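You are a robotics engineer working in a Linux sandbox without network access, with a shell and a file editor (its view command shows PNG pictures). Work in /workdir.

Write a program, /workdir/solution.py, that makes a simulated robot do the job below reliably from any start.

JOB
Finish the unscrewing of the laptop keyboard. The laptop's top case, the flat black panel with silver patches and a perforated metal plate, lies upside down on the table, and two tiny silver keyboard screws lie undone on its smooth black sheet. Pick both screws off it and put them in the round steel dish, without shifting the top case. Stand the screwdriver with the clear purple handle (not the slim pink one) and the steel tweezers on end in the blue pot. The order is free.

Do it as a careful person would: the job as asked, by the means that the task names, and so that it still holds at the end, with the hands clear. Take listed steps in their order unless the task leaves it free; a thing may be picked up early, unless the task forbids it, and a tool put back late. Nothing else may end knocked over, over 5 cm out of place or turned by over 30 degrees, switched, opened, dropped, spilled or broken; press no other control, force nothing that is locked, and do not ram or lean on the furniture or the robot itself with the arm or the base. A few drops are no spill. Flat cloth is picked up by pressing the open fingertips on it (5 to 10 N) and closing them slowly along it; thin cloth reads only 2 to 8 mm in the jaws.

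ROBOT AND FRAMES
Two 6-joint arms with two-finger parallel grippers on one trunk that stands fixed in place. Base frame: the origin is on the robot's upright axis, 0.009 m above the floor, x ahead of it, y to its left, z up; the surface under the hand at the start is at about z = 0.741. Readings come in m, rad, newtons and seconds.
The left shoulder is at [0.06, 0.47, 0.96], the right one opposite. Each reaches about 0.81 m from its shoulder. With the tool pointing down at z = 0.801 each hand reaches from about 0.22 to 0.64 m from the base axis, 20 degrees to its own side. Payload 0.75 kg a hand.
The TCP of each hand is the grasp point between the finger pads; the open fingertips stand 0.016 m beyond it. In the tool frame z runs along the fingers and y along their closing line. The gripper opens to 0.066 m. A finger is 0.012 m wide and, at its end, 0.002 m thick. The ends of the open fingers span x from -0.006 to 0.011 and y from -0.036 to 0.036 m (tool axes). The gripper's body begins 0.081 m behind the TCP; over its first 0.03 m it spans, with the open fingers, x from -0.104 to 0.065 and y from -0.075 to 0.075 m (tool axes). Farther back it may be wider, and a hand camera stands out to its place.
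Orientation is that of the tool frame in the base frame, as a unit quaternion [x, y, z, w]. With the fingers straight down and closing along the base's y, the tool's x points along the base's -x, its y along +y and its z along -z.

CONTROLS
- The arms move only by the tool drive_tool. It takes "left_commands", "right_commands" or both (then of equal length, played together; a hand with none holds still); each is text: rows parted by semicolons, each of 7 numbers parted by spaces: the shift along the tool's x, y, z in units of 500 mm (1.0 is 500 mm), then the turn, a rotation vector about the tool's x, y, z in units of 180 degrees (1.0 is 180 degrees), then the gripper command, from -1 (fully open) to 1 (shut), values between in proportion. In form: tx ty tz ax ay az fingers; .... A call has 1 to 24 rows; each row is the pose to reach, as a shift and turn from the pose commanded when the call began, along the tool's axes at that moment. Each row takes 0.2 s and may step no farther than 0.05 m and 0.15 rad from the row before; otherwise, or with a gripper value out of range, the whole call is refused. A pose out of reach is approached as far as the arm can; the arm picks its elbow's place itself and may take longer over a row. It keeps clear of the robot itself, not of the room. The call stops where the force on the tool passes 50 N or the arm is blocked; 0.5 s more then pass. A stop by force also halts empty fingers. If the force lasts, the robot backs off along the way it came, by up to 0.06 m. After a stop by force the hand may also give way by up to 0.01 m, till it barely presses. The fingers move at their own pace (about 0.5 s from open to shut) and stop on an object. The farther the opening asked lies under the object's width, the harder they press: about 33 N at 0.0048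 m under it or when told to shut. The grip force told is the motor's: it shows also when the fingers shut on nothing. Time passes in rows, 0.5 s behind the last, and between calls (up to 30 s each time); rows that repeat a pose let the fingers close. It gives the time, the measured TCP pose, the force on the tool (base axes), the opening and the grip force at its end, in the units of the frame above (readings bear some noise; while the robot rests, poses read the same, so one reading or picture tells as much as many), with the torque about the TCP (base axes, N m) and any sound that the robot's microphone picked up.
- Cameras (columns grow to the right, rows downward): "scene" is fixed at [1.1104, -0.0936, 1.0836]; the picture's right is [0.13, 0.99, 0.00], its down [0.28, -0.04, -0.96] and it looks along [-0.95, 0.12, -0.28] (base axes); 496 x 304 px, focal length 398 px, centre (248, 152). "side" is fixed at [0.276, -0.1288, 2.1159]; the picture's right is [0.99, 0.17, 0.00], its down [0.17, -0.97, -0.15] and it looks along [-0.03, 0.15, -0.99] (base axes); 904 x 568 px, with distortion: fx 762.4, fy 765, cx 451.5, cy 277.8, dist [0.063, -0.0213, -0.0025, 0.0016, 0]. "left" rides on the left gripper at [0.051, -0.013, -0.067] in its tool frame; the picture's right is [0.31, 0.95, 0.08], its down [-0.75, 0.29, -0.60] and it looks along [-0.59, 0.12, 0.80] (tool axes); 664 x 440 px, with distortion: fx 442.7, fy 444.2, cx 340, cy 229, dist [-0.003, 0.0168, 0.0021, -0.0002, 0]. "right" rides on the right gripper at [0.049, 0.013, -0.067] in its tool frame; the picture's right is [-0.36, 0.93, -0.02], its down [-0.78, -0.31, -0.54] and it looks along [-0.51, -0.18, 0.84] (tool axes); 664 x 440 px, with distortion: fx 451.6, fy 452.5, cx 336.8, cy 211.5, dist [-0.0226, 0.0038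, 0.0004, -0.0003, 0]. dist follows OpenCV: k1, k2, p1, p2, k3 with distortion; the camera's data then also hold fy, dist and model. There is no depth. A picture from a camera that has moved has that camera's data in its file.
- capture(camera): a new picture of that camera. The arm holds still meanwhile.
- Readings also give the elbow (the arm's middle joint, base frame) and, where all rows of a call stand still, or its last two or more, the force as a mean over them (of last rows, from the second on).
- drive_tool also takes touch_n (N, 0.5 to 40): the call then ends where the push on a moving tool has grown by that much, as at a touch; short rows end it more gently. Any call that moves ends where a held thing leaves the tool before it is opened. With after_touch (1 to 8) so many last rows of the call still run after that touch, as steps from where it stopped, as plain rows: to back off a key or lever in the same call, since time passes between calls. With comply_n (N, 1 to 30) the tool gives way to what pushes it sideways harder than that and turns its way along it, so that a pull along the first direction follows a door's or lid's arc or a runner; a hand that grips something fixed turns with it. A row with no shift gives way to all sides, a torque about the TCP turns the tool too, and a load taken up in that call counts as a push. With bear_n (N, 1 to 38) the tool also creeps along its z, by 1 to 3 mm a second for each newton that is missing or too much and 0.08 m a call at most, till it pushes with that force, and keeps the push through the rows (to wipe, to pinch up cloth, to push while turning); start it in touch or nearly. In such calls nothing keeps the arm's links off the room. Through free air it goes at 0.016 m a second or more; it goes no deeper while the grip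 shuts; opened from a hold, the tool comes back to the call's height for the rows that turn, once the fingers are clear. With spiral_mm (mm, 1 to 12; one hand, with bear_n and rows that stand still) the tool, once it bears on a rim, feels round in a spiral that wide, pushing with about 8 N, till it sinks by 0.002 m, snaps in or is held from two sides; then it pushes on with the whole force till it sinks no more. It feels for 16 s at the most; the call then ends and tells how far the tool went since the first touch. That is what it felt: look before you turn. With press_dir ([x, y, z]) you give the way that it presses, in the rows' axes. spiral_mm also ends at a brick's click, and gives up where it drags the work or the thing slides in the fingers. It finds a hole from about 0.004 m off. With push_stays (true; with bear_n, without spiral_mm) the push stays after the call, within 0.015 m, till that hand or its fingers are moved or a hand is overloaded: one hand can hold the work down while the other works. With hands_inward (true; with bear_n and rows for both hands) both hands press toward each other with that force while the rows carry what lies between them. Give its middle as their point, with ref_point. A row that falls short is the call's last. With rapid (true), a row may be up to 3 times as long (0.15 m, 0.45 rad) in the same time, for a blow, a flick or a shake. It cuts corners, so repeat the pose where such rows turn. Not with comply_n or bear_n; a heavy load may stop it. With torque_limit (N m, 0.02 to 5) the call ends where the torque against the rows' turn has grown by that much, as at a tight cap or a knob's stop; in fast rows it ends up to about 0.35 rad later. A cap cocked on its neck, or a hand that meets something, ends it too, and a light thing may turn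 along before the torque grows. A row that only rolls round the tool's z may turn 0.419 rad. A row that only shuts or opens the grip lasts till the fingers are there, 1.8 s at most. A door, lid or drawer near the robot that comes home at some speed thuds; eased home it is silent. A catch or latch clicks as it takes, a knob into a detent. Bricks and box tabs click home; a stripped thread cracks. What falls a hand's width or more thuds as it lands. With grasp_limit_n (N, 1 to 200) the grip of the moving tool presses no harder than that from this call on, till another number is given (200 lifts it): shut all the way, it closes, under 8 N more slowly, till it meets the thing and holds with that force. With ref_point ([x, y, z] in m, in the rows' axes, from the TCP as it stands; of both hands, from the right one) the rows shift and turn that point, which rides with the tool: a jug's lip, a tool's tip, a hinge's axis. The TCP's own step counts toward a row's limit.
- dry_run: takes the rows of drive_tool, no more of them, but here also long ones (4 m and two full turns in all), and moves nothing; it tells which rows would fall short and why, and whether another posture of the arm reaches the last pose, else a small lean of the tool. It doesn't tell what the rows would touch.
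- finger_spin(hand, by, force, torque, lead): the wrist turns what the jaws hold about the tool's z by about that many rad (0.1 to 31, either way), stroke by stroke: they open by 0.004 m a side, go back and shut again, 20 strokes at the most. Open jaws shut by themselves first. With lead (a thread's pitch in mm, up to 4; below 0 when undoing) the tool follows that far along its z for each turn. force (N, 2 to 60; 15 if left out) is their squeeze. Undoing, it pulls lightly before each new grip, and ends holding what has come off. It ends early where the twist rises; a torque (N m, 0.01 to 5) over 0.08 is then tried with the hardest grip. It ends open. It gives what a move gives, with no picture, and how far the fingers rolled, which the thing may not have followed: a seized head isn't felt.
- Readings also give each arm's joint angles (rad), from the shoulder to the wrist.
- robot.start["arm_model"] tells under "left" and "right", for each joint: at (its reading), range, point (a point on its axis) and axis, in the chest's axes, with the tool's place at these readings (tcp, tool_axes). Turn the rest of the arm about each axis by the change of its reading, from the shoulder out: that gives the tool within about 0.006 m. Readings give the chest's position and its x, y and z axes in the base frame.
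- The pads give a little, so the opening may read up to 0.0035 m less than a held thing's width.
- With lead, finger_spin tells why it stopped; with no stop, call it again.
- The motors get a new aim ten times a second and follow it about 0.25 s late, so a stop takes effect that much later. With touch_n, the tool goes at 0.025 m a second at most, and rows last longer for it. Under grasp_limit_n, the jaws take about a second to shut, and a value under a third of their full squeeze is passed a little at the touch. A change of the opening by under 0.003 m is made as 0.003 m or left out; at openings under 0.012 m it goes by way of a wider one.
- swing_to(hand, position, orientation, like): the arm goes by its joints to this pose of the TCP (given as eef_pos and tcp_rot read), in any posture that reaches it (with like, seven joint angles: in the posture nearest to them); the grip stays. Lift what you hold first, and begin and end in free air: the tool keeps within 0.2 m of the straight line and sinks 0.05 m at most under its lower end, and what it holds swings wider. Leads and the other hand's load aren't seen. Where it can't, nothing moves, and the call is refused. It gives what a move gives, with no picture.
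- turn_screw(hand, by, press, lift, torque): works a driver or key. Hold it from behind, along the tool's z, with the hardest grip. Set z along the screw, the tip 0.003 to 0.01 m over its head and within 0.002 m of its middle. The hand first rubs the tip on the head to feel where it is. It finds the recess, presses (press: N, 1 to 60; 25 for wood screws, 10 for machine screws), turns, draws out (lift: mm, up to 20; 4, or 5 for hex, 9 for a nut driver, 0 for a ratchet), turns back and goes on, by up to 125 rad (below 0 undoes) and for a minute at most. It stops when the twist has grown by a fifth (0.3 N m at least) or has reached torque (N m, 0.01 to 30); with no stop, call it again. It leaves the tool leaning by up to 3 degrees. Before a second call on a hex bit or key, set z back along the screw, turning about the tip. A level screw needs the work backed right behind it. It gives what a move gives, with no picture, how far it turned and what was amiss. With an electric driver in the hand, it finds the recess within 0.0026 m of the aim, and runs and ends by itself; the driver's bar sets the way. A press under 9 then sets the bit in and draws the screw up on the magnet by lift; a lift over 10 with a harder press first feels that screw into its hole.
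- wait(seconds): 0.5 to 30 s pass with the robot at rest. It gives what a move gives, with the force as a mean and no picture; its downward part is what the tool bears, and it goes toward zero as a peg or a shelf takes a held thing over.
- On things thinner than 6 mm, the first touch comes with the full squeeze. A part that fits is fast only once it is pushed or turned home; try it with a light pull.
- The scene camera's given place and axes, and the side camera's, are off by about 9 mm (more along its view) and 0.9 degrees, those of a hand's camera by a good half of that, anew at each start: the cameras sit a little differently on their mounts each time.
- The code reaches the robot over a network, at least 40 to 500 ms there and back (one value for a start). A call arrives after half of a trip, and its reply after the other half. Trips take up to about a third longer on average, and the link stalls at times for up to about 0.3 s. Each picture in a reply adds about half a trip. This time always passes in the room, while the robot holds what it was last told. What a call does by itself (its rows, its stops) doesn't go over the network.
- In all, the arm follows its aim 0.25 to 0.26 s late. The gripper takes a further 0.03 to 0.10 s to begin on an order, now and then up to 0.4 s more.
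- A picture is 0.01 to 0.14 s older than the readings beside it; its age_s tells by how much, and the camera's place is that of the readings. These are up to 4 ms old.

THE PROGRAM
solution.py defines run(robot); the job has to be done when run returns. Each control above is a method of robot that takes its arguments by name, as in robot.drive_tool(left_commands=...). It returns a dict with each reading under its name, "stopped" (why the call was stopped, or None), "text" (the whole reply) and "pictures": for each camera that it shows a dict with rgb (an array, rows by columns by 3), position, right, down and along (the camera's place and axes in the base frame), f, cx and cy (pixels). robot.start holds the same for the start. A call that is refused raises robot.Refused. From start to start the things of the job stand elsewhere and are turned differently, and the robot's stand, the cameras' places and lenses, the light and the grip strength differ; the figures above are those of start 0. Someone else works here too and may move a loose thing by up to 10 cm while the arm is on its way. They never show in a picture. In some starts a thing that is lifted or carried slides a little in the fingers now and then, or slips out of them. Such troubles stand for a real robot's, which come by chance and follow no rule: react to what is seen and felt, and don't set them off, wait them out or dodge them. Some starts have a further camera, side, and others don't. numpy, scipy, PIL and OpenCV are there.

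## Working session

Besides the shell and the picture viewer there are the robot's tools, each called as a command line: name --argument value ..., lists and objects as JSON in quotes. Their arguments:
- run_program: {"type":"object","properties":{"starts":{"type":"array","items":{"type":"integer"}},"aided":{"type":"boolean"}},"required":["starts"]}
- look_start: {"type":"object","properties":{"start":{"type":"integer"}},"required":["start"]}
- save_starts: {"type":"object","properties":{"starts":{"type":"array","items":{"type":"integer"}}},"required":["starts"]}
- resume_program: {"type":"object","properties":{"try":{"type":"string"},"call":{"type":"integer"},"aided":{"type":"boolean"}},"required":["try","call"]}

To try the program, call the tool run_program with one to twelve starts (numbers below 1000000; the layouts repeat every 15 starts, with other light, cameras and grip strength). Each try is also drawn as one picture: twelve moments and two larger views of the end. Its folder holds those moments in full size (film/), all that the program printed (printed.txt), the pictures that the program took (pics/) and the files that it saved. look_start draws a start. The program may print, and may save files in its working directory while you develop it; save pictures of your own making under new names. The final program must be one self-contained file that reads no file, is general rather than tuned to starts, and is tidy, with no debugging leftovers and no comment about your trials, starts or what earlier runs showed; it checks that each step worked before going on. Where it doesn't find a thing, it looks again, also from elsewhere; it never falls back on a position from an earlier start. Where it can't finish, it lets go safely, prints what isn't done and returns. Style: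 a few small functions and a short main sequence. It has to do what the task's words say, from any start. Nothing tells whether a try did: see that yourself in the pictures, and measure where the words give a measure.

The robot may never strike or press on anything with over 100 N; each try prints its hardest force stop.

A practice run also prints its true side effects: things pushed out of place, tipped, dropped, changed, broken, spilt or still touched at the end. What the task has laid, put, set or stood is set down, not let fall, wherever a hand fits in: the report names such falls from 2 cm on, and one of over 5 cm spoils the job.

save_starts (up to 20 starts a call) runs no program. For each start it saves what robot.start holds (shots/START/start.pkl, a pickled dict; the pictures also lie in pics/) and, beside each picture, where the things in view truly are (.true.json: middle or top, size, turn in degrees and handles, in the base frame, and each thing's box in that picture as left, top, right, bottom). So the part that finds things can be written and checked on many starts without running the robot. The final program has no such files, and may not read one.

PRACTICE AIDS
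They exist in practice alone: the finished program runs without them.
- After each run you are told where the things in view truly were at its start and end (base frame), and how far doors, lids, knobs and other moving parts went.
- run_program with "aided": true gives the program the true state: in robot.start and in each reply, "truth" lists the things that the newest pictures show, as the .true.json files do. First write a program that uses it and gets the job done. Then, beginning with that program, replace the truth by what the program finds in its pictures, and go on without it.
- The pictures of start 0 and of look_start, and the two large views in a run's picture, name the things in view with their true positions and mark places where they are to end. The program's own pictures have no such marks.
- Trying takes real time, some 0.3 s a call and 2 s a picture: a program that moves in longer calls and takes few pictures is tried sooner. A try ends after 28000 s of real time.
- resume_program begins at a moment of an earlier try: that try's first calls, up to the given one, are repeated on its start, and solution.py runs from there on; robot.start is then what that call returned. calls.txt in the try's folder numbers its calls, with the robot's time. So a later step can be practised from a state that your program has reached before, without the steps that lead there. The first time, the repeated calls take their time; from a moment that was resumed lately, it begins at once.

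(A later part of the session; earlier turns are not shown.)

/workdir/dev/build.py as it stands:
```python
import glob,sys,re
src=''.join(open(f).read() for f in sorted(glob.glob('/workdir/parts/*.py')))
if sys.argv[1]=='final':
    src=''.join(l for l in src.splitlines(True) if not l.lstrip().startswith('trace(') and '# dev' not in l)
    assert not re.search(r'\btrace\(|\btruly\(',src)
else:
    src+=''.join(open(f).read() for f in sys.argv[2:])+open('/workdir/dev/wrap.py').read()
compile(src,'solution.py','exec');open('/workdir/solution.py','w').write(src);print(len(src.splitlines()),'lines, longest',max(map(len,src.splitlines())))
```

run_program --starts '[188,158,128]' --aided true

```text
start 188: the program ran to its end; ended at 346 s after 210 calls; force stops 0; side effects: none; picture: runs/038_start188/film.png
truly, at the start (base frame, m): steel screw dish middle [0.265, 0.019, 0.752], turned -94.0 degrees; clear purple screwdriver middle [0.426, 0.147, 0.746], turned -50.0 degrees; blue tool pot middle [0.442, 0.026, 0.783], turned 88.0 degrees; steel tweezers middle [0.475, -0.157, 0.741], turned -81.0 degrees; touchpad ribbon end middle [0.375, -0.178, 0.756], turned to -0.0 degrees (shut 0.0, open 80.0); touchpad ribbon fold middle [0.359, -0.193, 0.751], turned to -0.0 degrees (shut 0.0, open 80.0); keyboard ribbon end middle [0.384, -0.253, 0.762], turned to -0.0 degrees (shut 0.0, open 80.0); keyboard ribbon fold middle [0.369, -0.253, 0.757], turned to -1.6 degrees (shut 0.0, open 80.0); right laptop speaker middle [0.585, 0.056, 0.747], turned -95.0 degrees; touchpad ribbon root middle [0.364, -0.221, 0.749], turned to -0.5 degrees (shut 0.0, open 80.0); keyboard ribbon root middle [0.358, -0.253, 0.752], turned to -1.8 degrees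 (shut 0.0, open 80.0); old laptop keyboard middle [0.287, -0.251, 0.744], turned -100.0 degrees; laptop top case middle [0.294, -0.251, 0.745], turned -100.0 degrees; silver foil tape middle [0.315, -0.277, 0.747], turned to -0.0 degrees (shut 0.0, open 150.0); tweezer leaf middle [0.475, -0.152, 0.746], turned to -0.0 degrees (shut 0.0, open 3.0); left laptop speaker middle [0.603, 0.175, 0.747], turned -95.0 degrees
truly, at the end (base frame, m): steel screw dish middle [0.265, 0.019, 0.752], turned -94.0 degrees; clear purple screwdriver middle [0.426, 0.147, 0.746], turned -50.0 degrees; blue tool pot middle [0.442, 0.026, 0.783], turned 88.0 degrees; steel tweezers middle [0.475, -0.157, 0.741], turned -81.0 degrees; keyboard ribbon end middle [0.384, -0.254, 0.762], turned to -0.2 degrees (shut 0.0, open 80.0); silver foil tape middle [0.315, -0.277, 0.747], turned to -0.0 degrees (shut 0.0, open 150.0); keyboard ribbon fold middle [0.369, -0.253, 0.757], turned to -2.3 degrees (shut 0.0, open 80.0); keyboard ribbon root middle [0.358, -0.253, 0.752], turned to -2.5 degrees (shut 0.0, open 80.0); laptop top case middle [0.294, -0.251, 0.745], turned -100.0 degrees; old laptop keyboard middle [0.287, -0.251, 0.744], turned -100.0 degrees; touchpad ribbon root middle [0.364, -0.221, 0.749], turned to -1.0 degrees (shut 0.0, open 80.0); touchpad ribbon fold middle [0.359, -0.193, 0.751], turned to -0.4 degrees (shut 0.0, open 80.0); touchpad ribbon end middle [0.375, -0.178, 0.755], turned to -0.1 degrees (shut 0.0, open 80.0); tweezer leaf middle [0.475, -0.152, 0.746], turned to -0.0 degrees (shut 0.0, open 3.0)
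truly, parts that move: touchpad ribbon end turns from 0 (shut) to 80 (open) degrees: -0 at the start, -0.1 to -0 on the way, -0.1 at the end; touchpad ribbon fold turns from 0 (shut) to 80 (open) degrees: -0 at the start, -0.4 to -0 on the way, -0.4 at the end; keyboard ribbon end turns from 0 (shut) to 80 (open) degrees: -0 at the start, -0.2 to -0 on the way, -0.2 at the end; keyboard ribbon fold turns from 0 (shut) to 80 (open) degrees: -1.6 at the start, -2.3 to -1.6 on the way, -2.3 at the end; touchpad ribbon root turns from 0 (shut) to 80 (open) degrees: -0.5 at the start, -1 to -0.5 on the way, -1 at the end; keyboard ribbon root turns from 0 (shut) to 80 (open) degrees: -1.8 at the start, -2.5 to -1.8 on the way, -2.5 at the end; silver foil tape turns from 0 (shut) to 150 (open) degrees: -0 at the start, -0 to -0 on the way, -0 at the end; tweezer leaf turns from 0 (shut) to 3 (open) degrees: -0 at the start, -0 to -0 on the way, -0 at the end

start 158: the program ran to its end; ended at 290 s after 241 calls; force stops 0; side effects: none; picture: runs/038_start158/film.png
truly, at the start (base frame, m): steel screw dish middle [0.265, 0.019, 0.752], turned -94.0 degrees; clear purple screwdriver middle [0.426, 0.147, 0.746], turned -50.0 degrees; blue tool pot middle [0.442, 0.026, 0.783], turned 88.0 degrees; steel tweezers middle [0.475, -0.157, 0.741], turned -81.0 degrees; keyboard ribbon end middle [0.384, -0.253, 0.762], turned to -0.0 degrees (shut 0.0, open 80.0); keyboard ribbon fold middle [0.369, -0.253, 0.757], turned to -1.6 degrees (shut 0.0, open 80.0); touchpad ribbon end middle [0.375, -0.178, 0.756], turned to -0.0 degrees (shut 0.0, open 80.0); keyboard ribbon root middle [0.358, -0.253, 0.752], turned to -1.8 degrees (shut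 0.0, open 80.0); touchpad ribbon fold middle [0.359, -0.193, 0.751], turned to -0.0 degrees (shut 0.0, open 80.0); touchpad ribbon root middle [0.364, -0.221, 0.749], turned to -0.5 degrees (shut 0.0, open 80.0); silver foil tape middle [0.315, -0.277, 0.747], turned to -0.0 degrees (shut 0.0, open 150.0); laptop top case middle [0.294, -0.251, 0.745], turned -100.0 degrees; old laptop keyboard middle [0.287, -0.251, 0.744], turned -100.0 degrees; tweezer leaf middle [0.475, -0.152, 0.746], turned to -0.0 degrees (shut 0.0, open 3.0); right laptop speaker middle [0.585, 0.056, 0.747], turned -95.0 degrees; left laptop speaker middle [0.603, 0.175, 0.747], turned -95.0 degrees
truly, at the end (base frame, m): steel screw dish middle [0.267, 0.017, 0.752], turned -94.0 degrees; clear purple screwdriver middle [0.426, 0.147, 0.746], turned -50.0 degrees; blue tool pot middle [0.442, 0.026, 0.783], turned 88.0 degrees; steel tweezers middle [0.475, -0.157, 0.741], turned -81.0 degrees; keyboard ribbon end middle [0.384, -0.254, 0.762], turned to -0.2 degrees (shut 0.0, open 80.0); keyboard ribbon fold middle [0.369, -0.253, 0.757], turned to -2.0 degrees (shut 0.0, open 80.0); silver foil tape middle [0.315, -0.277, 0.747], turned to -0.0 degrees (shut 0.0, open 150.0); keyboard ribbon root middle [0.358, -0.253, 0.752], turned to -2.2 degrees (shut 0.0, open 80.0); laptop top case middle [0.294, -0.251, 0.745], turned -100.0 degrees; touchpad ribbon root middle [0.364, -0.221, 0.749], turned to -0.8 degrees (shut 0.0, open 80.0); old laptop keyboard middle [0.287, -0.251, 0.744], turned -100.0 degrees; touchpad ribbon fold middle [0.359, -0.193, 0.751], turned to -0.3 degrees (shut 0.0, open 80.0); touchpad ribbon end middle [0.375, -0.178, 0.755], turned to -0.0 degrees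 (shut 0.0, open 80.0)
truly, parts that move: keyboard ribbon end turns from 0 (shut) to 80 (open) degrees: -0 at the start, -0.2 to -0 on the way, -0.2 at the end; keyboard ribbon fold turns from 0 (shut) to 80 (open) degrees: -1.6 at the start, -2 to -1.6 on the way, -2 at the end; touchpad ribbon end turns from 0 (shut) to 80 (open) degrees: -0 at the start, -0 to -0 on the way, -0 at the end; keyboard ribbon root turns from 0 (shut) to 80 (open) degrees: -1.8 at the start, -2.2 to -1.8 on the way, -2.2 at the end; touchpad ribbon fold turns from 0 (shut) to 80 (open) degrees: -0 at the start, -0.3 to -0 on the way, -0.3 at the end; touchpad ribbon root turns from 0 (shut) to 80 (open) degrees: -0.5 at the start, -0.8 to -0.5 on the way, -0.8 at the end; silver foil tape turns from 0 (shut) to 150 (open) degrees: -0 at the start, -0 to -0 on the way, -0 at the end; tweezer leaf turns from 0 (shut) to 3 (open) degrees: -0 at the start, -0 to -0 on the way, -0 at the end

start 128: the program ran to its end; ended at 328 s after 267 calls; force stops 0; side effects: none; picture: runs/038_start128/film.png
truly, at the start (base frame, m): steel screw dish middle [0.265, 0.019, 0.752], turned -94.0 degrees; clear purple screwdriver middle [0.426, 0.147, 0.746], turned -50.0 degrees; blue tool pot middle [0.442, 0.026, 0.783], turned 88.0 degrees; steel tweezers middle [0.475, -0.157, 0.741], turned -81.0 degrees; keyboard ribbon end middle [0.384, -0.253, 0.762], turned to -0.0 degrees (shut 0.0, open 80.0); keyboard ribbon fold middle [0.369, -0.253, 0.757], turned to -1.6 degrees (shut 0.0, open 80.0); keyboard ribbon root middle [0.358, -0.253, 0.752], turned to -1.8 degrees (shut 0.0, open 80.0); touchpad ribbon root middle [0.364, -0.221, 0.749], turned to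 -0.5 degrees (shut 0.0, open 80.0); touchpad ribbon end middle [0.375, -0.178, 0.756], turned to -0.0 degrees (shut 0.0, open 80.0); touchpad ribbon fold middle [0.359, -0.193, 0.751], turned to -0.0 degrees (shut 0.0, open 80.0); silver foil tape middle [0.315, -0.277, 0.747], turned to -0.0 degrees (shut 0.0, open 150.0); laptop top case middle [0.294, -0.251, 0.745], turned -100.0 degrees; tweezer leaf middle [0.475, -0.152, 0.746], turned to -0.0 degrees (shut 0.0, open 3.0); old laptop keyboard middle [0.287, -0.251, 0.744], turned -100.0 degrees; yellow-capped precision screwdriver middle [0.654, -0.175, 0.746], turned 11.0 degrees; screwdriver bit middle [0.656, -0.197, 0.742], turned 49.0 degrees
truly, at the end (base frame, m): steel screw dish middle [0.267, 0.02, 0.752], turned -94.0 degrees; clear purple screwdriver middle [0.426, 0.147, 0.746], turned -50.0 degrees; blue tool pot middle [0.442, 0.026, 0.783], turned 88.0 degrees; steel tweezers middle [0.475, -0.157, 0.741], turned -81.0 degrees; keyboard ribbon end middle [0.384, -0.254, 0.762], turned to -0.2 degrees (shut 0.0, open 80.0); keyboard ribbon fold middle [0.369, -0.254, 0.757], turned to -2.2 degrees (shut 0.0, open 80.0); keyboard ribbon root middle [0.358, -0.253, 0.752], turned to -2.4 degrees (shut 0.0, open 80.0); silver foil tape middle [0.315, -0.278, 0.747], turned to -0.0 degrees (shut 0.0, open 150.0); laptop top case middle [0.294, -0.251, 0.745], turned -100.0 degrees; old laptop keyboard middle [0.287, -0.251, 0.744], turned -100.0 degrees; touchpad ribbon root middle [0.364, -0.221, 0.749], turned to -0.9 degrees (shut 0.0, open 80.0); touchpad ribbon fold middle [0.359, -0.193, 0.751], turned to -0.4 degrees (shut 0.0, open 80.0); touchpad ribbon end middle [0.375, -0.178, 0.755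], turned to -0.1 degrees (shut 0.0, open 80.0); tweezer leaf middle [0.475, -0.152, 0.746], turned to -0.0 degrees (shut 0.0, open 3.0)
truly, parts that move: keyboard ribbon end turns from 0 (shut) to 80 (open) degrees: -0 at the start, -0.2 to -0 on the way, -0.2 at the end; keyboard ribbon fold turns from 0 (shut) to 80 (open) degrees: -1.6 at the start, -2.2 to -1.6 on the way, -2.2 at the end; keyboard ribbon root turns from 0 (shut) to 80 (open) degrees: -1.8 at the start, -2.4 to -1.8 on the way, -2.4 at the end; touchpad ribbon root turns from 0 (shut) to 80 (open) degrees: -0.5 at the start, -0.9 to -0.5 on the way, -0.9 at the end; touchpad ribbon end turns from 0 (shut) to 80 (open) degrees: -0 at the start, -0.1 to -0 on the way, -0.1 at the end; touchpad ribbon fold turns from 0 (shut) to 80 (open) degrees: -0 at the start, -0.4 to -0 on the way, -0.4 at the end; silver foil tape turns from 0 (shut) to 150 (open) degrees: -0 at the start, -0 to -0 on the way, -0 at the end; tweezer leaf turns from 0 (shut) to 3 (open) degrees: -0 at the start, -0 to -0 on the way, -0 at the end
```

```bash
cd /workdir && ls && ls runs | tail -8 && grep -E "reach|hover|width|RESULT|^screw" runs/038_*/printed.txt | head -80
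```

```text
dev
final_v1.py
final_v2.py
final_v3.py
parts
parts_ctx5
parts_v2
parts_v3
pics
runs
shots
solution.py
start0
v
036_start195
037_start128
037_start158
037_start187
037_start188
038_start128
038_start158
038_start188
runs/038_start128/printed.txt:162/122 reach 0.0 0.1 11.32
runs/038_start128/printed.txt:177/131 hover [] <252 -154 748.0 t0> <233 -207 748.0 t0>
runs/038_start128/printed.txt:192/147 width 3.8
runs/038_start128/printed.txt:194/148 reach 0.0 0.1 25.4
runs/038_start128/printed.txt:RESULT True
runs/038_start128/printed.txt:257/207 reach 0.0 0.1 16.02
runs/038_start128/printed.txt:273/217 hover [] <251 -154 748.0 t0>
runs/038_start128/printed.txt:289/234 width 3.8
runs/038_start128/printed.txt:291/235 reach 0.0 0.1 26.1
runs/038_start128/printed.txt:RESULT True
runs/038_start128/printed.txt:RESULT case <294 -251 745 y-100.0 t0 z[0.741, 0.749]>
runs/038_start158/printed.txt:142/108 reach 0.0 0.1 16.4
runs/038_start158/printed.txt:155/115 hover [] <233 -207 748.0 t0>
runs/038_start158/printed.txt:169/130 width 3.9
runs/038_start158/printed.txt:171/131 reach 0.0 0.1 23.3
runs/038_start158/printed.txt:RESULT True
runs/038_start158/printed.txt:227/184 reach 0.0 0.1 14.1
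runs/038_start158/printed.txt:239/191 hover [] <232 -207 748.0 t0>
runs/038_start158/printed.txt:255/210 width 3.9
runs/038_start158/printed.txt:257/211 reach 0.0 0.1 26.2
runs/038_start158/printed.txt:RESULT True
runs/038_start158/printed.txt:RESULT case <294 -251 745 y-100.0 t0 z[0.741, 0.749]>
runs/038_start188/printed.txt:168/98 reach 0.0 0.1 10.31
runs/038_start188/printed.txt:184/106 hover [] <252 -154 748.0 t0> <233 -207 748.0 t0>
runs/038_start188/printed.txt:208/124 width 4.0
runs/038_start188/printed.txt:210/125 reach 0.0 0.1 23.3
runs/038_start188/printed.txt:RESULT True
runs/038_start188/printed.txt:264/159 reach 0.0 0.1 14.79
runs/038_start188/printed.txt:283/168 hover [] <251 -154 748.0 t0>
runs/038_start188/printed.txt:305/185 width 4.0
runs/038_start188/printed.txt:307/186 reach 0.0 0.1 26.6
runs/038_start188/printed.txt:RESULT True
runs/038_start188/printed.txt:RESULT case <294 -251 745 y-100.0 t0 z[0.741, 0.749]>
```

```bash
cd /workdir && python3 dev/build.py final && cp solution.py final_v4.py && wc -l solution.py && grep -nE "trace|truly\(|# dev|LEAN" solution.py; diff final_v3.py final_v4.py
```

```text
1086 lines, longest 137
1086 solution.py
791,794c791,795
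<     """The most nearly upright turn of the hand that reaches a low point."""
<     tilt, heading = choices(np.arange(0, 0.8, 0.05), headings)
<     rotation = turn(np.cross(point - arm.shoulder, Z) / apart(point, arm.shoulder), tilt) @ turn(Z, heading) @ DOWN
<     tip = point + np.outer(0.005 * tilt, Z)
---
>     """The most nearly upright turn of the hand that reaches a low point; it leans away from the trunk only if it must."""
>     tilt, lean, heading = choices(np.arange(0, 0.8, 0.05), [0, 0.05, 0.1, 0.15], headings)
>     sideways = np.cross(point - arm.shoulder, Z) / apart(point, arm.shoulder)
>     rotation = turn(Y, lean) @ turn(sideways, tilt) @ turn(Z, heading) @ DOWN
>     tip = point + np.outer(0.005 * (tilt + lean), Z)
797,798c798,799
<     cost = 3 * tilt + strain(arm.solve(tip, rotation)) + ramp(free, 0.01, 0) + np.where(room > 0.005, 2 * ramp(room, 0.03, 0), np.inf)
<     best = cheapest(cost, "the place is out of reach")
---
>     cost = 3 * tilt + 10 * lean + strain(arm.solve(tip, rotation)) + ramp(free, 0.01, 0) + 2 * ramp(room, 0.03, 0)
>     best = cheapest(np.where(room > 0.001, cost, np.inf), "the place is out of reach")
855,859c856,859
<     below = specks([arm.snap()], points, 0.08, apart(points, tip) < 0.005)
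<     if not below:
<         raise Failed("the screw is not between the fingers")
<     tip = tip + (below[0] - screws[0]) / 2
<     arm.line_up(tip)
---
>     below = specks([arm.snap()], points, 0.15, apart(points, tip) < 0.005)
>     if below:  # A fingertip or glare may hide it from here; then the aim stays, and the pinch tells.
>         tip = tip + (below[0] - screws[0]) / 2
>         arm.line_up(tip)
```

```bash
cd /workdir && sed -n 1,380p solution.py
```

```text
"""Put the two loose keyboard screws in the dish, and stand the tweezers and the purple screwdriver in the pot.

The hand cameras first sweep the table. Overlapping pictures give the arms' errors, the table's height and a top-down
map, on which each thing is found by its shape and colours. Every thing is looked at again just before it is taken,
heights are felt by touch, and each step is checked by the fingers' opening and a new picture, and repeated if need be.
"""
from collections import namedtuple
from functools import lru_cache

import cv2
import numpy as np
from scipy.ndimage import map_coordinates
from scipy.optimize import least_squares, minimize
from scipy.spatial.transform import Rotation

X, Y, Z = np.eye(3)
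DOWN = np.diag([-1.0, 1.0, -1.0])

# The arm: its links, the ranges of its joints, the fingertips' place in the tool frame, and the fingers' openings.
UPPER_ARM, FOREARM, HAND = np.array([0.0595, 0.0, 0.3]), 0.3, 0.2
LOWEST = np.radians([-175, -104, 2, -175, -105, -175])
HIGHEST = np.radians([175, 70, 178, 175, 126, 175])
SHOULDER = np.eye(6)[1]
TIP = np.array([0.002, 0.0, 0.016])
OPEN, EMPTY = 0.066, 0.0009

# A first guess of the table's height, which is then measured, and the heights of things above it.
TABLE, SHEET, RIM, POT_FLOOR, DISH_FLOOR = 0.75, 0.0055, 0.085, 0.003, 0.002


# ---------------------------------------------------------------- geometry and kinematics

def turn(axis, angle):
    """Rotation matrices about an axis, for one angle or an array of them."""
    vectors = np.asarray(angle, float)[..., None] * axis
    return Rotation.from_rotvec(vectors.reshape(-1, 3)).as_matrix().reshape(vectors.shape + (3,))


def level(angle):
    return np.stack([np.cos(angle), np.sin(angle), np.zeros_like(angle)], -1)


def apart(a, b):
    """Distance as seen from above."""
    return np.linalg.norm((a - b)[..., :2], axis=-1)


def ramp(value, low, high):
    return np.clip((value - low) / (high - low), 0, 1)


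def choices(*values):
    """Every combination of the values, as one flat array for each."""
    return [grid.ravel() for grid in np.meshgrid(*values, indexing="ij")]


def forward(shoulder, q):
    """Tool position and rotation for joint angles."""
    q = np.moveaxis(q, -1, 0)
    upper = turn(Z, q[0]) @ turn(Y, q[1])
    fore = upper @ turn(Y, q[2])
    tool = fore @ turn(Z, q[3]) @ turn(Y, q[4]) @ turn(Z, q[5])
    return shoulder + upper @ UPPER_ARM + FOREARM * fore[..., 2] + HAND * tool[..., 2], tool


def inverse(shoulder, position, rotation, flip=1):
    """Joint angles for tool poses, NaN where they are out of reach."""
    x, y, z = np.moveaxis(position - HAND * rotation[..., 2] - shoulder, -1, 0)
    upper, crook = np.linalg.norm(UPPER_ARM), np.arctan2(UPPER_ARM[0], UPPER_ARM[2])
    cosine = (x * x + y * y + z * z - upper**2 - FOREARM**2) / (2 * upper * FOREARM)
    bend = np.arccos(np.where(abs(cosine) <= 1, cosine, np.nan))
    waist = np.arctan2(y, x)
    lift = np.arctan2(np.hypot(x, y), z) - np.arctan2(FOREARM * np.sin(bend), upper + FOREARM * cosine) - crook
    wrist = turn(Y, -np.nan_to_num(lift + bend + crook)) @ turn(Z, -waist) @ rotation
    return np.stack([waist, lift, bend + crook,
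                     np.arctan2(flip * wrist[..., 1, 2], flip * wrist[..., 0, 2]),
                     flip * np.arccos(np.clip(wrist[..., 2, 2], -1, 1)),
                     np.arctan2(flip * wrist[..., 2, 1], -flip * wrist[..., 2, 0])], -1)


def load(q):
    """Torques of the arm's own weight on its joints, in N m."""
    _, lift, elbow, roll, pitch, _ = np.moveaxis(q, -1, 0)
    sine, cosine = np.sin(lift + elbow), np.cos(lift + elbow)
    fore = 4.2 * sine + 1.1 * (sine * np.cos(pitch) + cosine * np.cos(roll) * np.sin(pitch))
    return np.stack([0 * fore, 6.6 * np.sin(lift + 0.15) + fore, fore, -1.1 * sine * np.sin(roll) * np.sin(pitch),
                     1.1 * (cosine * np.sin(pitch) + sine * np.cos(roll) * np.cos(pitch)), 0 * fore], -1)


def true_angles(q, errors):
    return q + errors[..., :6] + errors[..., 12:] * load(q)


def fingertips(shoulder, q, errors):
    """Where the fingertips truly are at these joint readings, and how the hand is turned."""
    position, rotation = forward(shoulder, true_angles(q, errors))
    return position + rotation @ TIP, rotation


# ---------------------------------------------------------------- pictures and self-calibration

FINGER = np.array([[.0131, .0149, -.014], [.0069, .0022, .016], [.0069, 0, .016], [-.0028, 0, .016],
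                   [-.0133, .0028, -.014]])
WOOD, OTHER, STEEL, BRIGHT, DARK, BLUE, PURPLE, SURELY_WOOD = MATERIALS = range(8)
# Spread of the unknowns of one arm: joint offsets, the camera's turn and shift, the joints' give under load.
SPREAD = np.array([.005, .012, .015, .03, .03, .03] + [.006] * 3 + [.0003] * 3 + [0, .003, .005, .02, .02, 0])


def fingers(width):
    """Outlines of the two fingertips in the tool frame."""
    return [((FINGER + Y * width / 2) * [1, side, 1])[::side] for side in (1, -1)]


def wood(rgb):
    r, g, b = np.moveaxis(rgb.astype(np.float32) + 6, -1, 0)
    return (r > 1.4 * g) & (g > 1.2 * b)


def brightness(rgb):
    return np.log(rgb.mean(-1, dtype=np.float32) + 15)


class View:
    """A picture from a hand camera, with the camera's place as calibrated."""

    def __init__(self, picture, arm):
        self.rgb, self.arm, self.q, self.width = picture["rgb"], arm, arm.q, arm.width
        self.focal = np.array([picture["f"], picture.get("fy", picture["f"])])
        self.middle = np.array([picture["cx"], picture["cy"]])
        self.dist = picture.get("dist", np.zeros(5))
        position, rotation = forward(arm.shoulder, arm.q)
        self.mount = rotation.T @ (picture["position"] - position)
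        self.mount_axes = rotation.T @ np.column_stack([picture[k] for k in ("right", "down", "along")])
        self.position, self.axes = camera_pose(arm.shoulder, arm.q, arm.errors, self.mount + arm.bracket, self.mount_axes)

    def pixels(self, local):
        x, y = np.moveaxis(np.clip(local[..., :2] / np.maximum(local[..., 2:], 1e-6), -1.6, 1.6), -1, 0)
        k1, k2, p1, p2, _ = self.dist
        square = x * x + y * y
        gain = 1 + k1 * square + k2 * square**2 + 2 * p1 * y + 2 * p2 * x
        return np.stack([x * gain + p2 * square, y * gain + p1 * square], -1) * self.focal + self.middle

    def project(self, points):
        return self.pixels((points - self.position) @ self.axes)

    def project_tool(self, points):
        return self.pixels((points - self.mount - self.arm.bracket) @ self.mount_axes)

    def clear(self, width=None):
        """Mask of the pixels that the fingers leave free."""
        mask = np.zeros(self.rgb.shape[:2], np.uint8)
        mask[3:-3, 3:-3] = 1
        for outline in map(self.project_tool, fingers(width or self.width)):
            outline[[0, 4]] += 20 * (outline[[0, 4]] - outline[[1, 3]])
            cv2.fillPoly(mask, [np.int32(outline)], 0)
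        return cv2.erode(mask, np.ones((9, 9)))

    def sights(self):
        """Lines of sight in the tool frame, from over the fingertips to the middle of the picture's widest free part."""
        widest = cv2.minMaxLoc(cv2.distanceTransform(self.clear(OPEN), cv2.DIST_L2, 5))[3]
        return np.linspace([0, -0.12, 1], [*((widest - self.middle) / self.focal), 1], 3) @ self.mount_axes.T

    @property
    @lru_cache(48)
    def materials(self):
        """How much each pixel looks like each material. The fingers tell the white balance and the wood the exposure."""
        cast = np.log(np.median(self.rgb[self.clear() == 0], 0) + 2) - [0.11, 0, -0.11]
        r, g, b = np.moveaxis(np.float32(np.log(self.rgb + 4.0) - np.clip(cast - cast.mean(), -0.1, 0.1)), -1, 0)
        light = self.rgb.mean(-1) / np.clip(np.median(np.append(self.rgb[wood(self.rgb) & (self.clear() > 0), 0], 140)), 110, 200)
        warmth_nearby = cv2.morphologyEx(cv2.GaussianBlur(r - b, (0, 0), 2), cv2.MORPH_CLOSE, np.ones((31, 31)))
        other = ramp((r - b) / np.clip(warmth_nearby, np.interp(r, [3.8, 4.6], [1, 0.4]), 1), 0.8, 0.35)
        green, bright = g - (r + b) / 2, ramp(light, 0.55, 1.1)
        pale, violet = other * ramp(b - r, 0.65, 0.35) * ramp(green, 0.25, 0.12), ramp(green, -0.04, -0.14)
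        return np.uint8(255 * np.stack([1 - other, other, pale * (1 - violet) * ramp(light, 0.4, 0.72), other * bright,
                                        other * (1 - bright), ramp(b - r, 0.05, 0.4) * ramp(light, 0.75, 0.45),
                                        pale * violet * ramp(b, 3.2, 3.7), wood(self.rgb)], -1))

    def sample(self, points, image):
        """The image's values at a grid of points in the room, and which of them the picture shows."""
        where = self.project(points).astype(np.float32)
        return cv2.remap(image, where, None, cv2.INTER_LINEAR), cv2.remap(self.clear(), where, None, cv2.INTER_NEAREST)

    def gaze(self, height):
        """Where the middle of the picture meets a level plane."""
        return self.position + self.axes[:, 2] * (height - self.position[2]) / self.axes[2, 2]


def camera_pose(shoulder, q, errors, mount, mount_axes):
    position, rotation = forward(shoulder, true_angles(q, errors))
    twist = Rotation.from_rotvec(errors[..., 6:9]).as_matrix()
    local = TIP[:, None] + twist @ (mount + errors[..., 9:12] - TIP)[..., None]
    return position + (rotation @ local)[..., 0], rotation @ twist @ mount_axes


def grid(centre, half_length, half_width, step, angle=0.0):
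    """A level grid of points whose columns run along the angle."""
    along, across = (np.arange(-round(half / step), round(half / step) + 1) * step for half in (half_length, half_width))
    return centre + along[None, :, None] * level(angle) + across[:, None, None] * level(angle + np.pi / 2)


def fit_bracket(views):
    """How far the camera sits from its stated place, by where the open fingers show in its pictures."""
    light = np.percentile([view.rgb.max(2) for view in views], 80, axis=0).clip(0, 110) + 10.0
    edges = np.array([[a + (b - a) * f, a + (b - a) * (f + 0.01)]
                      for outline in fingers(OPEN) for a, b in zip(outline, outline[1:])
                      if np.linalg.norm(a - b) > 0.005 for f in np.linspace(0.08, 0.92, 10)])

    def contrast(shift, image, gap):
        start, end = np.moveaxis(views[0].project_tool(edges - shift), 1, 0)
        normal = (end - start)[:, ::-1] * [-gap, gap] / np.linalg.norm(end - start, axis=1, keepdims=True)
        inside, outside = (map_coordinates(image, p.T[::-1], order=1, mode="nearest") for p in (start - normal, start + normal))
        return np.mean(inside - outside)

    shift = np.zeros(3)
    for gap in (24, 12, 6, 3, 1.5):
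        image = cv2.GaussianBlur(light if gap < 4 else np.log(light), (0, 0), gap)
        options = dict(initial_simplex=shift + np.eye(4, 3, -1) * gap / 4000, xatol=3e-5, fatol=1)
        shift = minimize(contrast, shift, (image, gap), "Nelder-Mead", options=options).x
    return shift


def describe(view, height):
    """Find the picture's keypoints on its top-down image."""
    centre = view.gaze(height)
    step = np.linalg.norm(centre - view.position) / 450
    rgb, seen = view.sample(grid(centre, 360 * step, 360 * step, step), view.rgb)
    light = brightness(rgb)
    detail = np.uint8(np.clip(128 + 110 * (light - cv2.GaussianBlur(light, (0, 0), 12)), 0, 255))
    keys, view.looks = cv2.SIFT_create(1000, contrastThreshold=0.012).detectAndCompute(detail, cv2.erode(seen, np.ones((9, 9))))
    cells = np.array([key.pt for key in keys]).reshape(-1, 2)
    view.spots = centre + (cells - 360) * step @ np.eye(2, 3)
    view.rays = (view.spots - view.position) @ view.axes
    view.on_wood = map_coordinates(cv2.blur(np.float32(wood(rgb)), (15, 15)), cells.T[::-1], order=0) > 0.8


def match(a, b):
    """Up to twenty pairs of keypoints that two pictures share."""
    if min(len(a.spots), len(b.spots)) < 8:
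        return []
    pairs = np.array([(best.queryIdx, best.trainIdx) for best, second in cv2.BFMatcher().knnMatch(a.looks, b.looks, k=2)
                      if best.distance < 0.8 * second.distance], int).reshape(-1, 2)
    pairs = pairs[np.linalg.norm(a.spots[pairs[:, 0]] - b.spots[pairs[:, 1]], axis=1) < 0.09]
    for column, view in enumerate((a, b)):
        pairs = pairs[np.unique(view.spots[pairs[:, column], 0], return_index=True)[1]]
    if len(pairs) < 8:
        return []
    _, agree = cv2.findHomography(a.spots[pairs[:, 0], :2], b.spots[pairs[:, 1], :2], cv2.RANSAC, 0.003)
    if agree is None or agree.sum() < 8:
        return []
    return np.random.default_rng(0).permutation(pairs[agree[:, 0] > 0])[:20]


class Calibration:
    """Finds the arms' errors and the table's height by making overlapping pictures agree."""

    def __init__(self, arms):
        self.arms, self.views, self.ties, self.touches, self.table = arms, [], [], [], TABLE
        self.unknowns = np.zeros(1 + 2 * len(SPREAD))

    def add(self, view):
        describe(view, self.table + SHEET)
        for index, other in enumerate(self.views):
            if np.linalg.norm(view.gaze(self.table) - other.gaze(self.table)) < 0.5:
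                self.ties += [(len(self.views), index, view.rays[a], other.rays[b], view.on_wood[a]) for a, b in match(view, other)]
        self.views.append(view)

    def learn(self, views):
        for view in views:
            self.add(view)
        if self.ties:
            self.solve()

    def solve(self):
        first, second, first_ray, second_ray, on_wood = map(np.array, zip(*self.ties))
        arm, shoulder, q, mount, mount_axes = map(np.array, zip(*[
            (self.arms.index(v.arm), v.arm.shoulder, v.q, v.mount + v.arm.bracket, v.mount_axes) for v in self.views]))

        def unpack(unknowns):
            errors = unknowns[1:].reshape(2, -1) * SPREAD
            return (TABLE + 0.012 * unknowns[0], errors) + camera_pose(shoulder, q, errors[arm], mount, mount_axes)

        def misfit(unknowns):
            table, errors, position, axes = unpack(unknowns)
            felt = [(fingertips(hand.shoulder, posture, errors[self.arms.index(hand)])[0][2] - table - height) / 0.0007
                    for hand, posture, height in self.touches]
            a, b = (np.einsum("nij,nj->ni", axes[i], ray) for i, ray in ((first, first_ray), (second, second_ray)))
            a, b = a / a[:, 2:], b / b[:, 2:]
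            over_a, over_b = (position[i, 2] - table - np.where(on_wood, 0, SHEET) for i in (first, second))
            gap = position[first] - a * over_a[:, None] - position[second] + b * over_b[:, None]
            parallax, blur = np.linalg.norm(a - b, axis=1) + 1e-9, 0.001 * (over_a + over_b)
            seen = np.stack([np.cross(gap, a - b)[:, 2] / blur,
                             (gap * (a - b)).sum(1) / np.hypot(blur, parallax * np.where(on_wood, 0.001, 0.002))]) / parallax
            return np.r_[(0.5 * seen / (1 + (seen**2).sum(0))**0.3).ravel(), felt, unknowns]

        self.unknowns = least_squares(misfit, self.unknowns, ftol=1e-4).x
        self.table, errors, positions, axes = unpack(self.unknowns)
        self.arms[0].errors, self.arms[1].errors = errors
        for index, view in enumerate(self.views):
            view.position, view.axes = positions[index], axes[index]


# ---------------------------------------------------------------- finding things

def box(left, right, low, high):
    """A region, as a function that tells how many mm a point lies inside it."""
    return lambda u, v: np.minimum(np.minimum(u - left, right - u), np.minimum(v - low, high - v))


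def disc(radius):
    return lambda u, v: radius - np.hypot(u, v)


def around(region, near, far):
    return lambda u, v: np.minimum(-region(u, v) - near, region(u, v) + far)


def union(*regions):
    return lambda u, v: np.max([region(u, v) for region in regions], 0)


def blade(u, v):
    return np.minimum(box(-62, 62, -4.2, 4.2)(u, v), (72 - u) / 9 - abs(v))


def leaf(side, start, end):
    """A stretch of one leaf of the tweezers, seen edge on."""
    return lambda u, v: box(start, end, -0.6, 0.6)(u, v - side * (2.3 + 0.029 * u))


def black_sheet(u, v):
    return np.minimum(box(-142, 142, -77, 24)(u, v), -union(PLATE, PATCHES)(u, v))


PANEL = box(-151, 151, -99, 99)
PLATE = union(box(-57, 36, -24, 24), box(-57, 85, -24, 8), box(-65, 26, -29, -13))
PATCHES = union(box(-130, -116, -38, -24), box(-4, 9, -46, -32), box(52, 73, -61, -42))
HANDLE, SHAFT = box(-67, -3, -6, 6), box(0, 66, -1.5, 1.5)

# A kind of thing: half its length and width, the heights of its outline, the least fit that counts, and its parts in mm.
Kind = namedtuple("Kind", "name half_length half_width heights least parts")
CASE = Kind("top case", 0.151, 0.099, [SHEET], 0.18, [
    (BRIGHT, PLATE), (BRIGHT, box(-143, -77, 26, 93)), (DARK, black_sheet), (DARK, box(115, 145, 0, 70)),
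    (OTHER, around(PANEL, -10, 0)), (WOOD, around(PANEL, 0, 10))])
DISH = Kind("dish", 0.058, 0.058, [0.021], 0.33, [
    (STEEL, disc(45)), (OTHER, around(disc(58), -8, 0)), (WOOD, around(disc(58), 0, 10))])
POT = Kind("pot", 0.039, 0.039, [0.03, RIM], 0.12, [
    (DARK, disc(39)), (BLUE, around(disc(39), -8, 0)), (WOOD, around(disc(39), 0, 15))])
SCREWDRIVER = Kind("screwdriver", 0.0675, 0.007, [0.006], 0.15, [
    (PURPLE, HANDLE), (OTHER, box(-67, -3, 3.5, 5.5)), (OTHER, box(-67, -3, -5.5, -3.5)), (OTHER, SHAFT),
    (WOOD, around(union(HANDLE, SHAFT), 1, 6)), (WOOD, box(5, 45, 3, 6)), (WOOD, box(5, 45, -6, -3))])
TWEEZERS = Kind("tweezers", 0.0625, 0.004, [0.003], 0.25, [
    (STEEL, blade), (STEEL, box(-60, 0, -3, 3)), (OTHER, union(box(-62, -54, -4, 4), box(50, 62, -1, 1))),
    (WOOD, union(box(-68, -63, -4, 4), around(box(55, 60, 0, 0), 3, 5))),
    (WOOD, box(-62, 62, 5, 11)), (WOOD, box(-62, 62, -11, -5))])
TWEEZERS_ON_EDGE = TWEEZERS._replace(heights=[0.008], parts=[
    (OTHER, leaf(1, 0, 62)), (OTHER, leaf(-1, 0, 62)), (STEEL, box(-62, -35, -1, 1)), (WOOD, box(25, 62, -1, 1)),
    (WOOD, box(-68, -63, -2, 2)), (WOOD, box(-62, 62, 6, 11)), (WOOD, box(-62, 62, -11, -6))])
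Found = namedtuple("Found", "centre angle height score")
# The height of a screw, and the step of the grids on which screws are sought.
HEAD, FINE = 0.003, 0.00025


def mosaic(views, points, heights):
    """A top-down map of materials; wood shows wherever it is seen at one of the heights."""
    total, weights = np.zeros(points.shape[:2] + (len(MATERIALS),), np.float32), np.full(points.shape[:2], 1e-9, np.float32)
    for view in views:
        left, top, columns, rows = cv2.boundingRect(np.uint8(apart(points, view.gaze(TABLE)) < 0.4))
        near = np.s_[top:top + rows + 1, left:left + columns + 1]
        layers, seen = zip(*(view.sample(points[near] + Z * height, view.materials) for height in heights))
        seen = np.all(seen, 0)
        layers = np.array(layers)[:, seen] / 255
        layers[..., WOOD] = layers[..., WOOD].max(0)
        weight = np.linalg.norm(points[near][seen] - view.position, axis=1)**-4
        total[near][seen] += layers.min(0) * weight[:, None]
        weights[near][seen] += weight
    return total / weights[..., None]


def best_fit(kind, views, centre, reach, step, angles):
    """The place and angle, within reach of the centre, at which all parts of the thing fit best."""
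```

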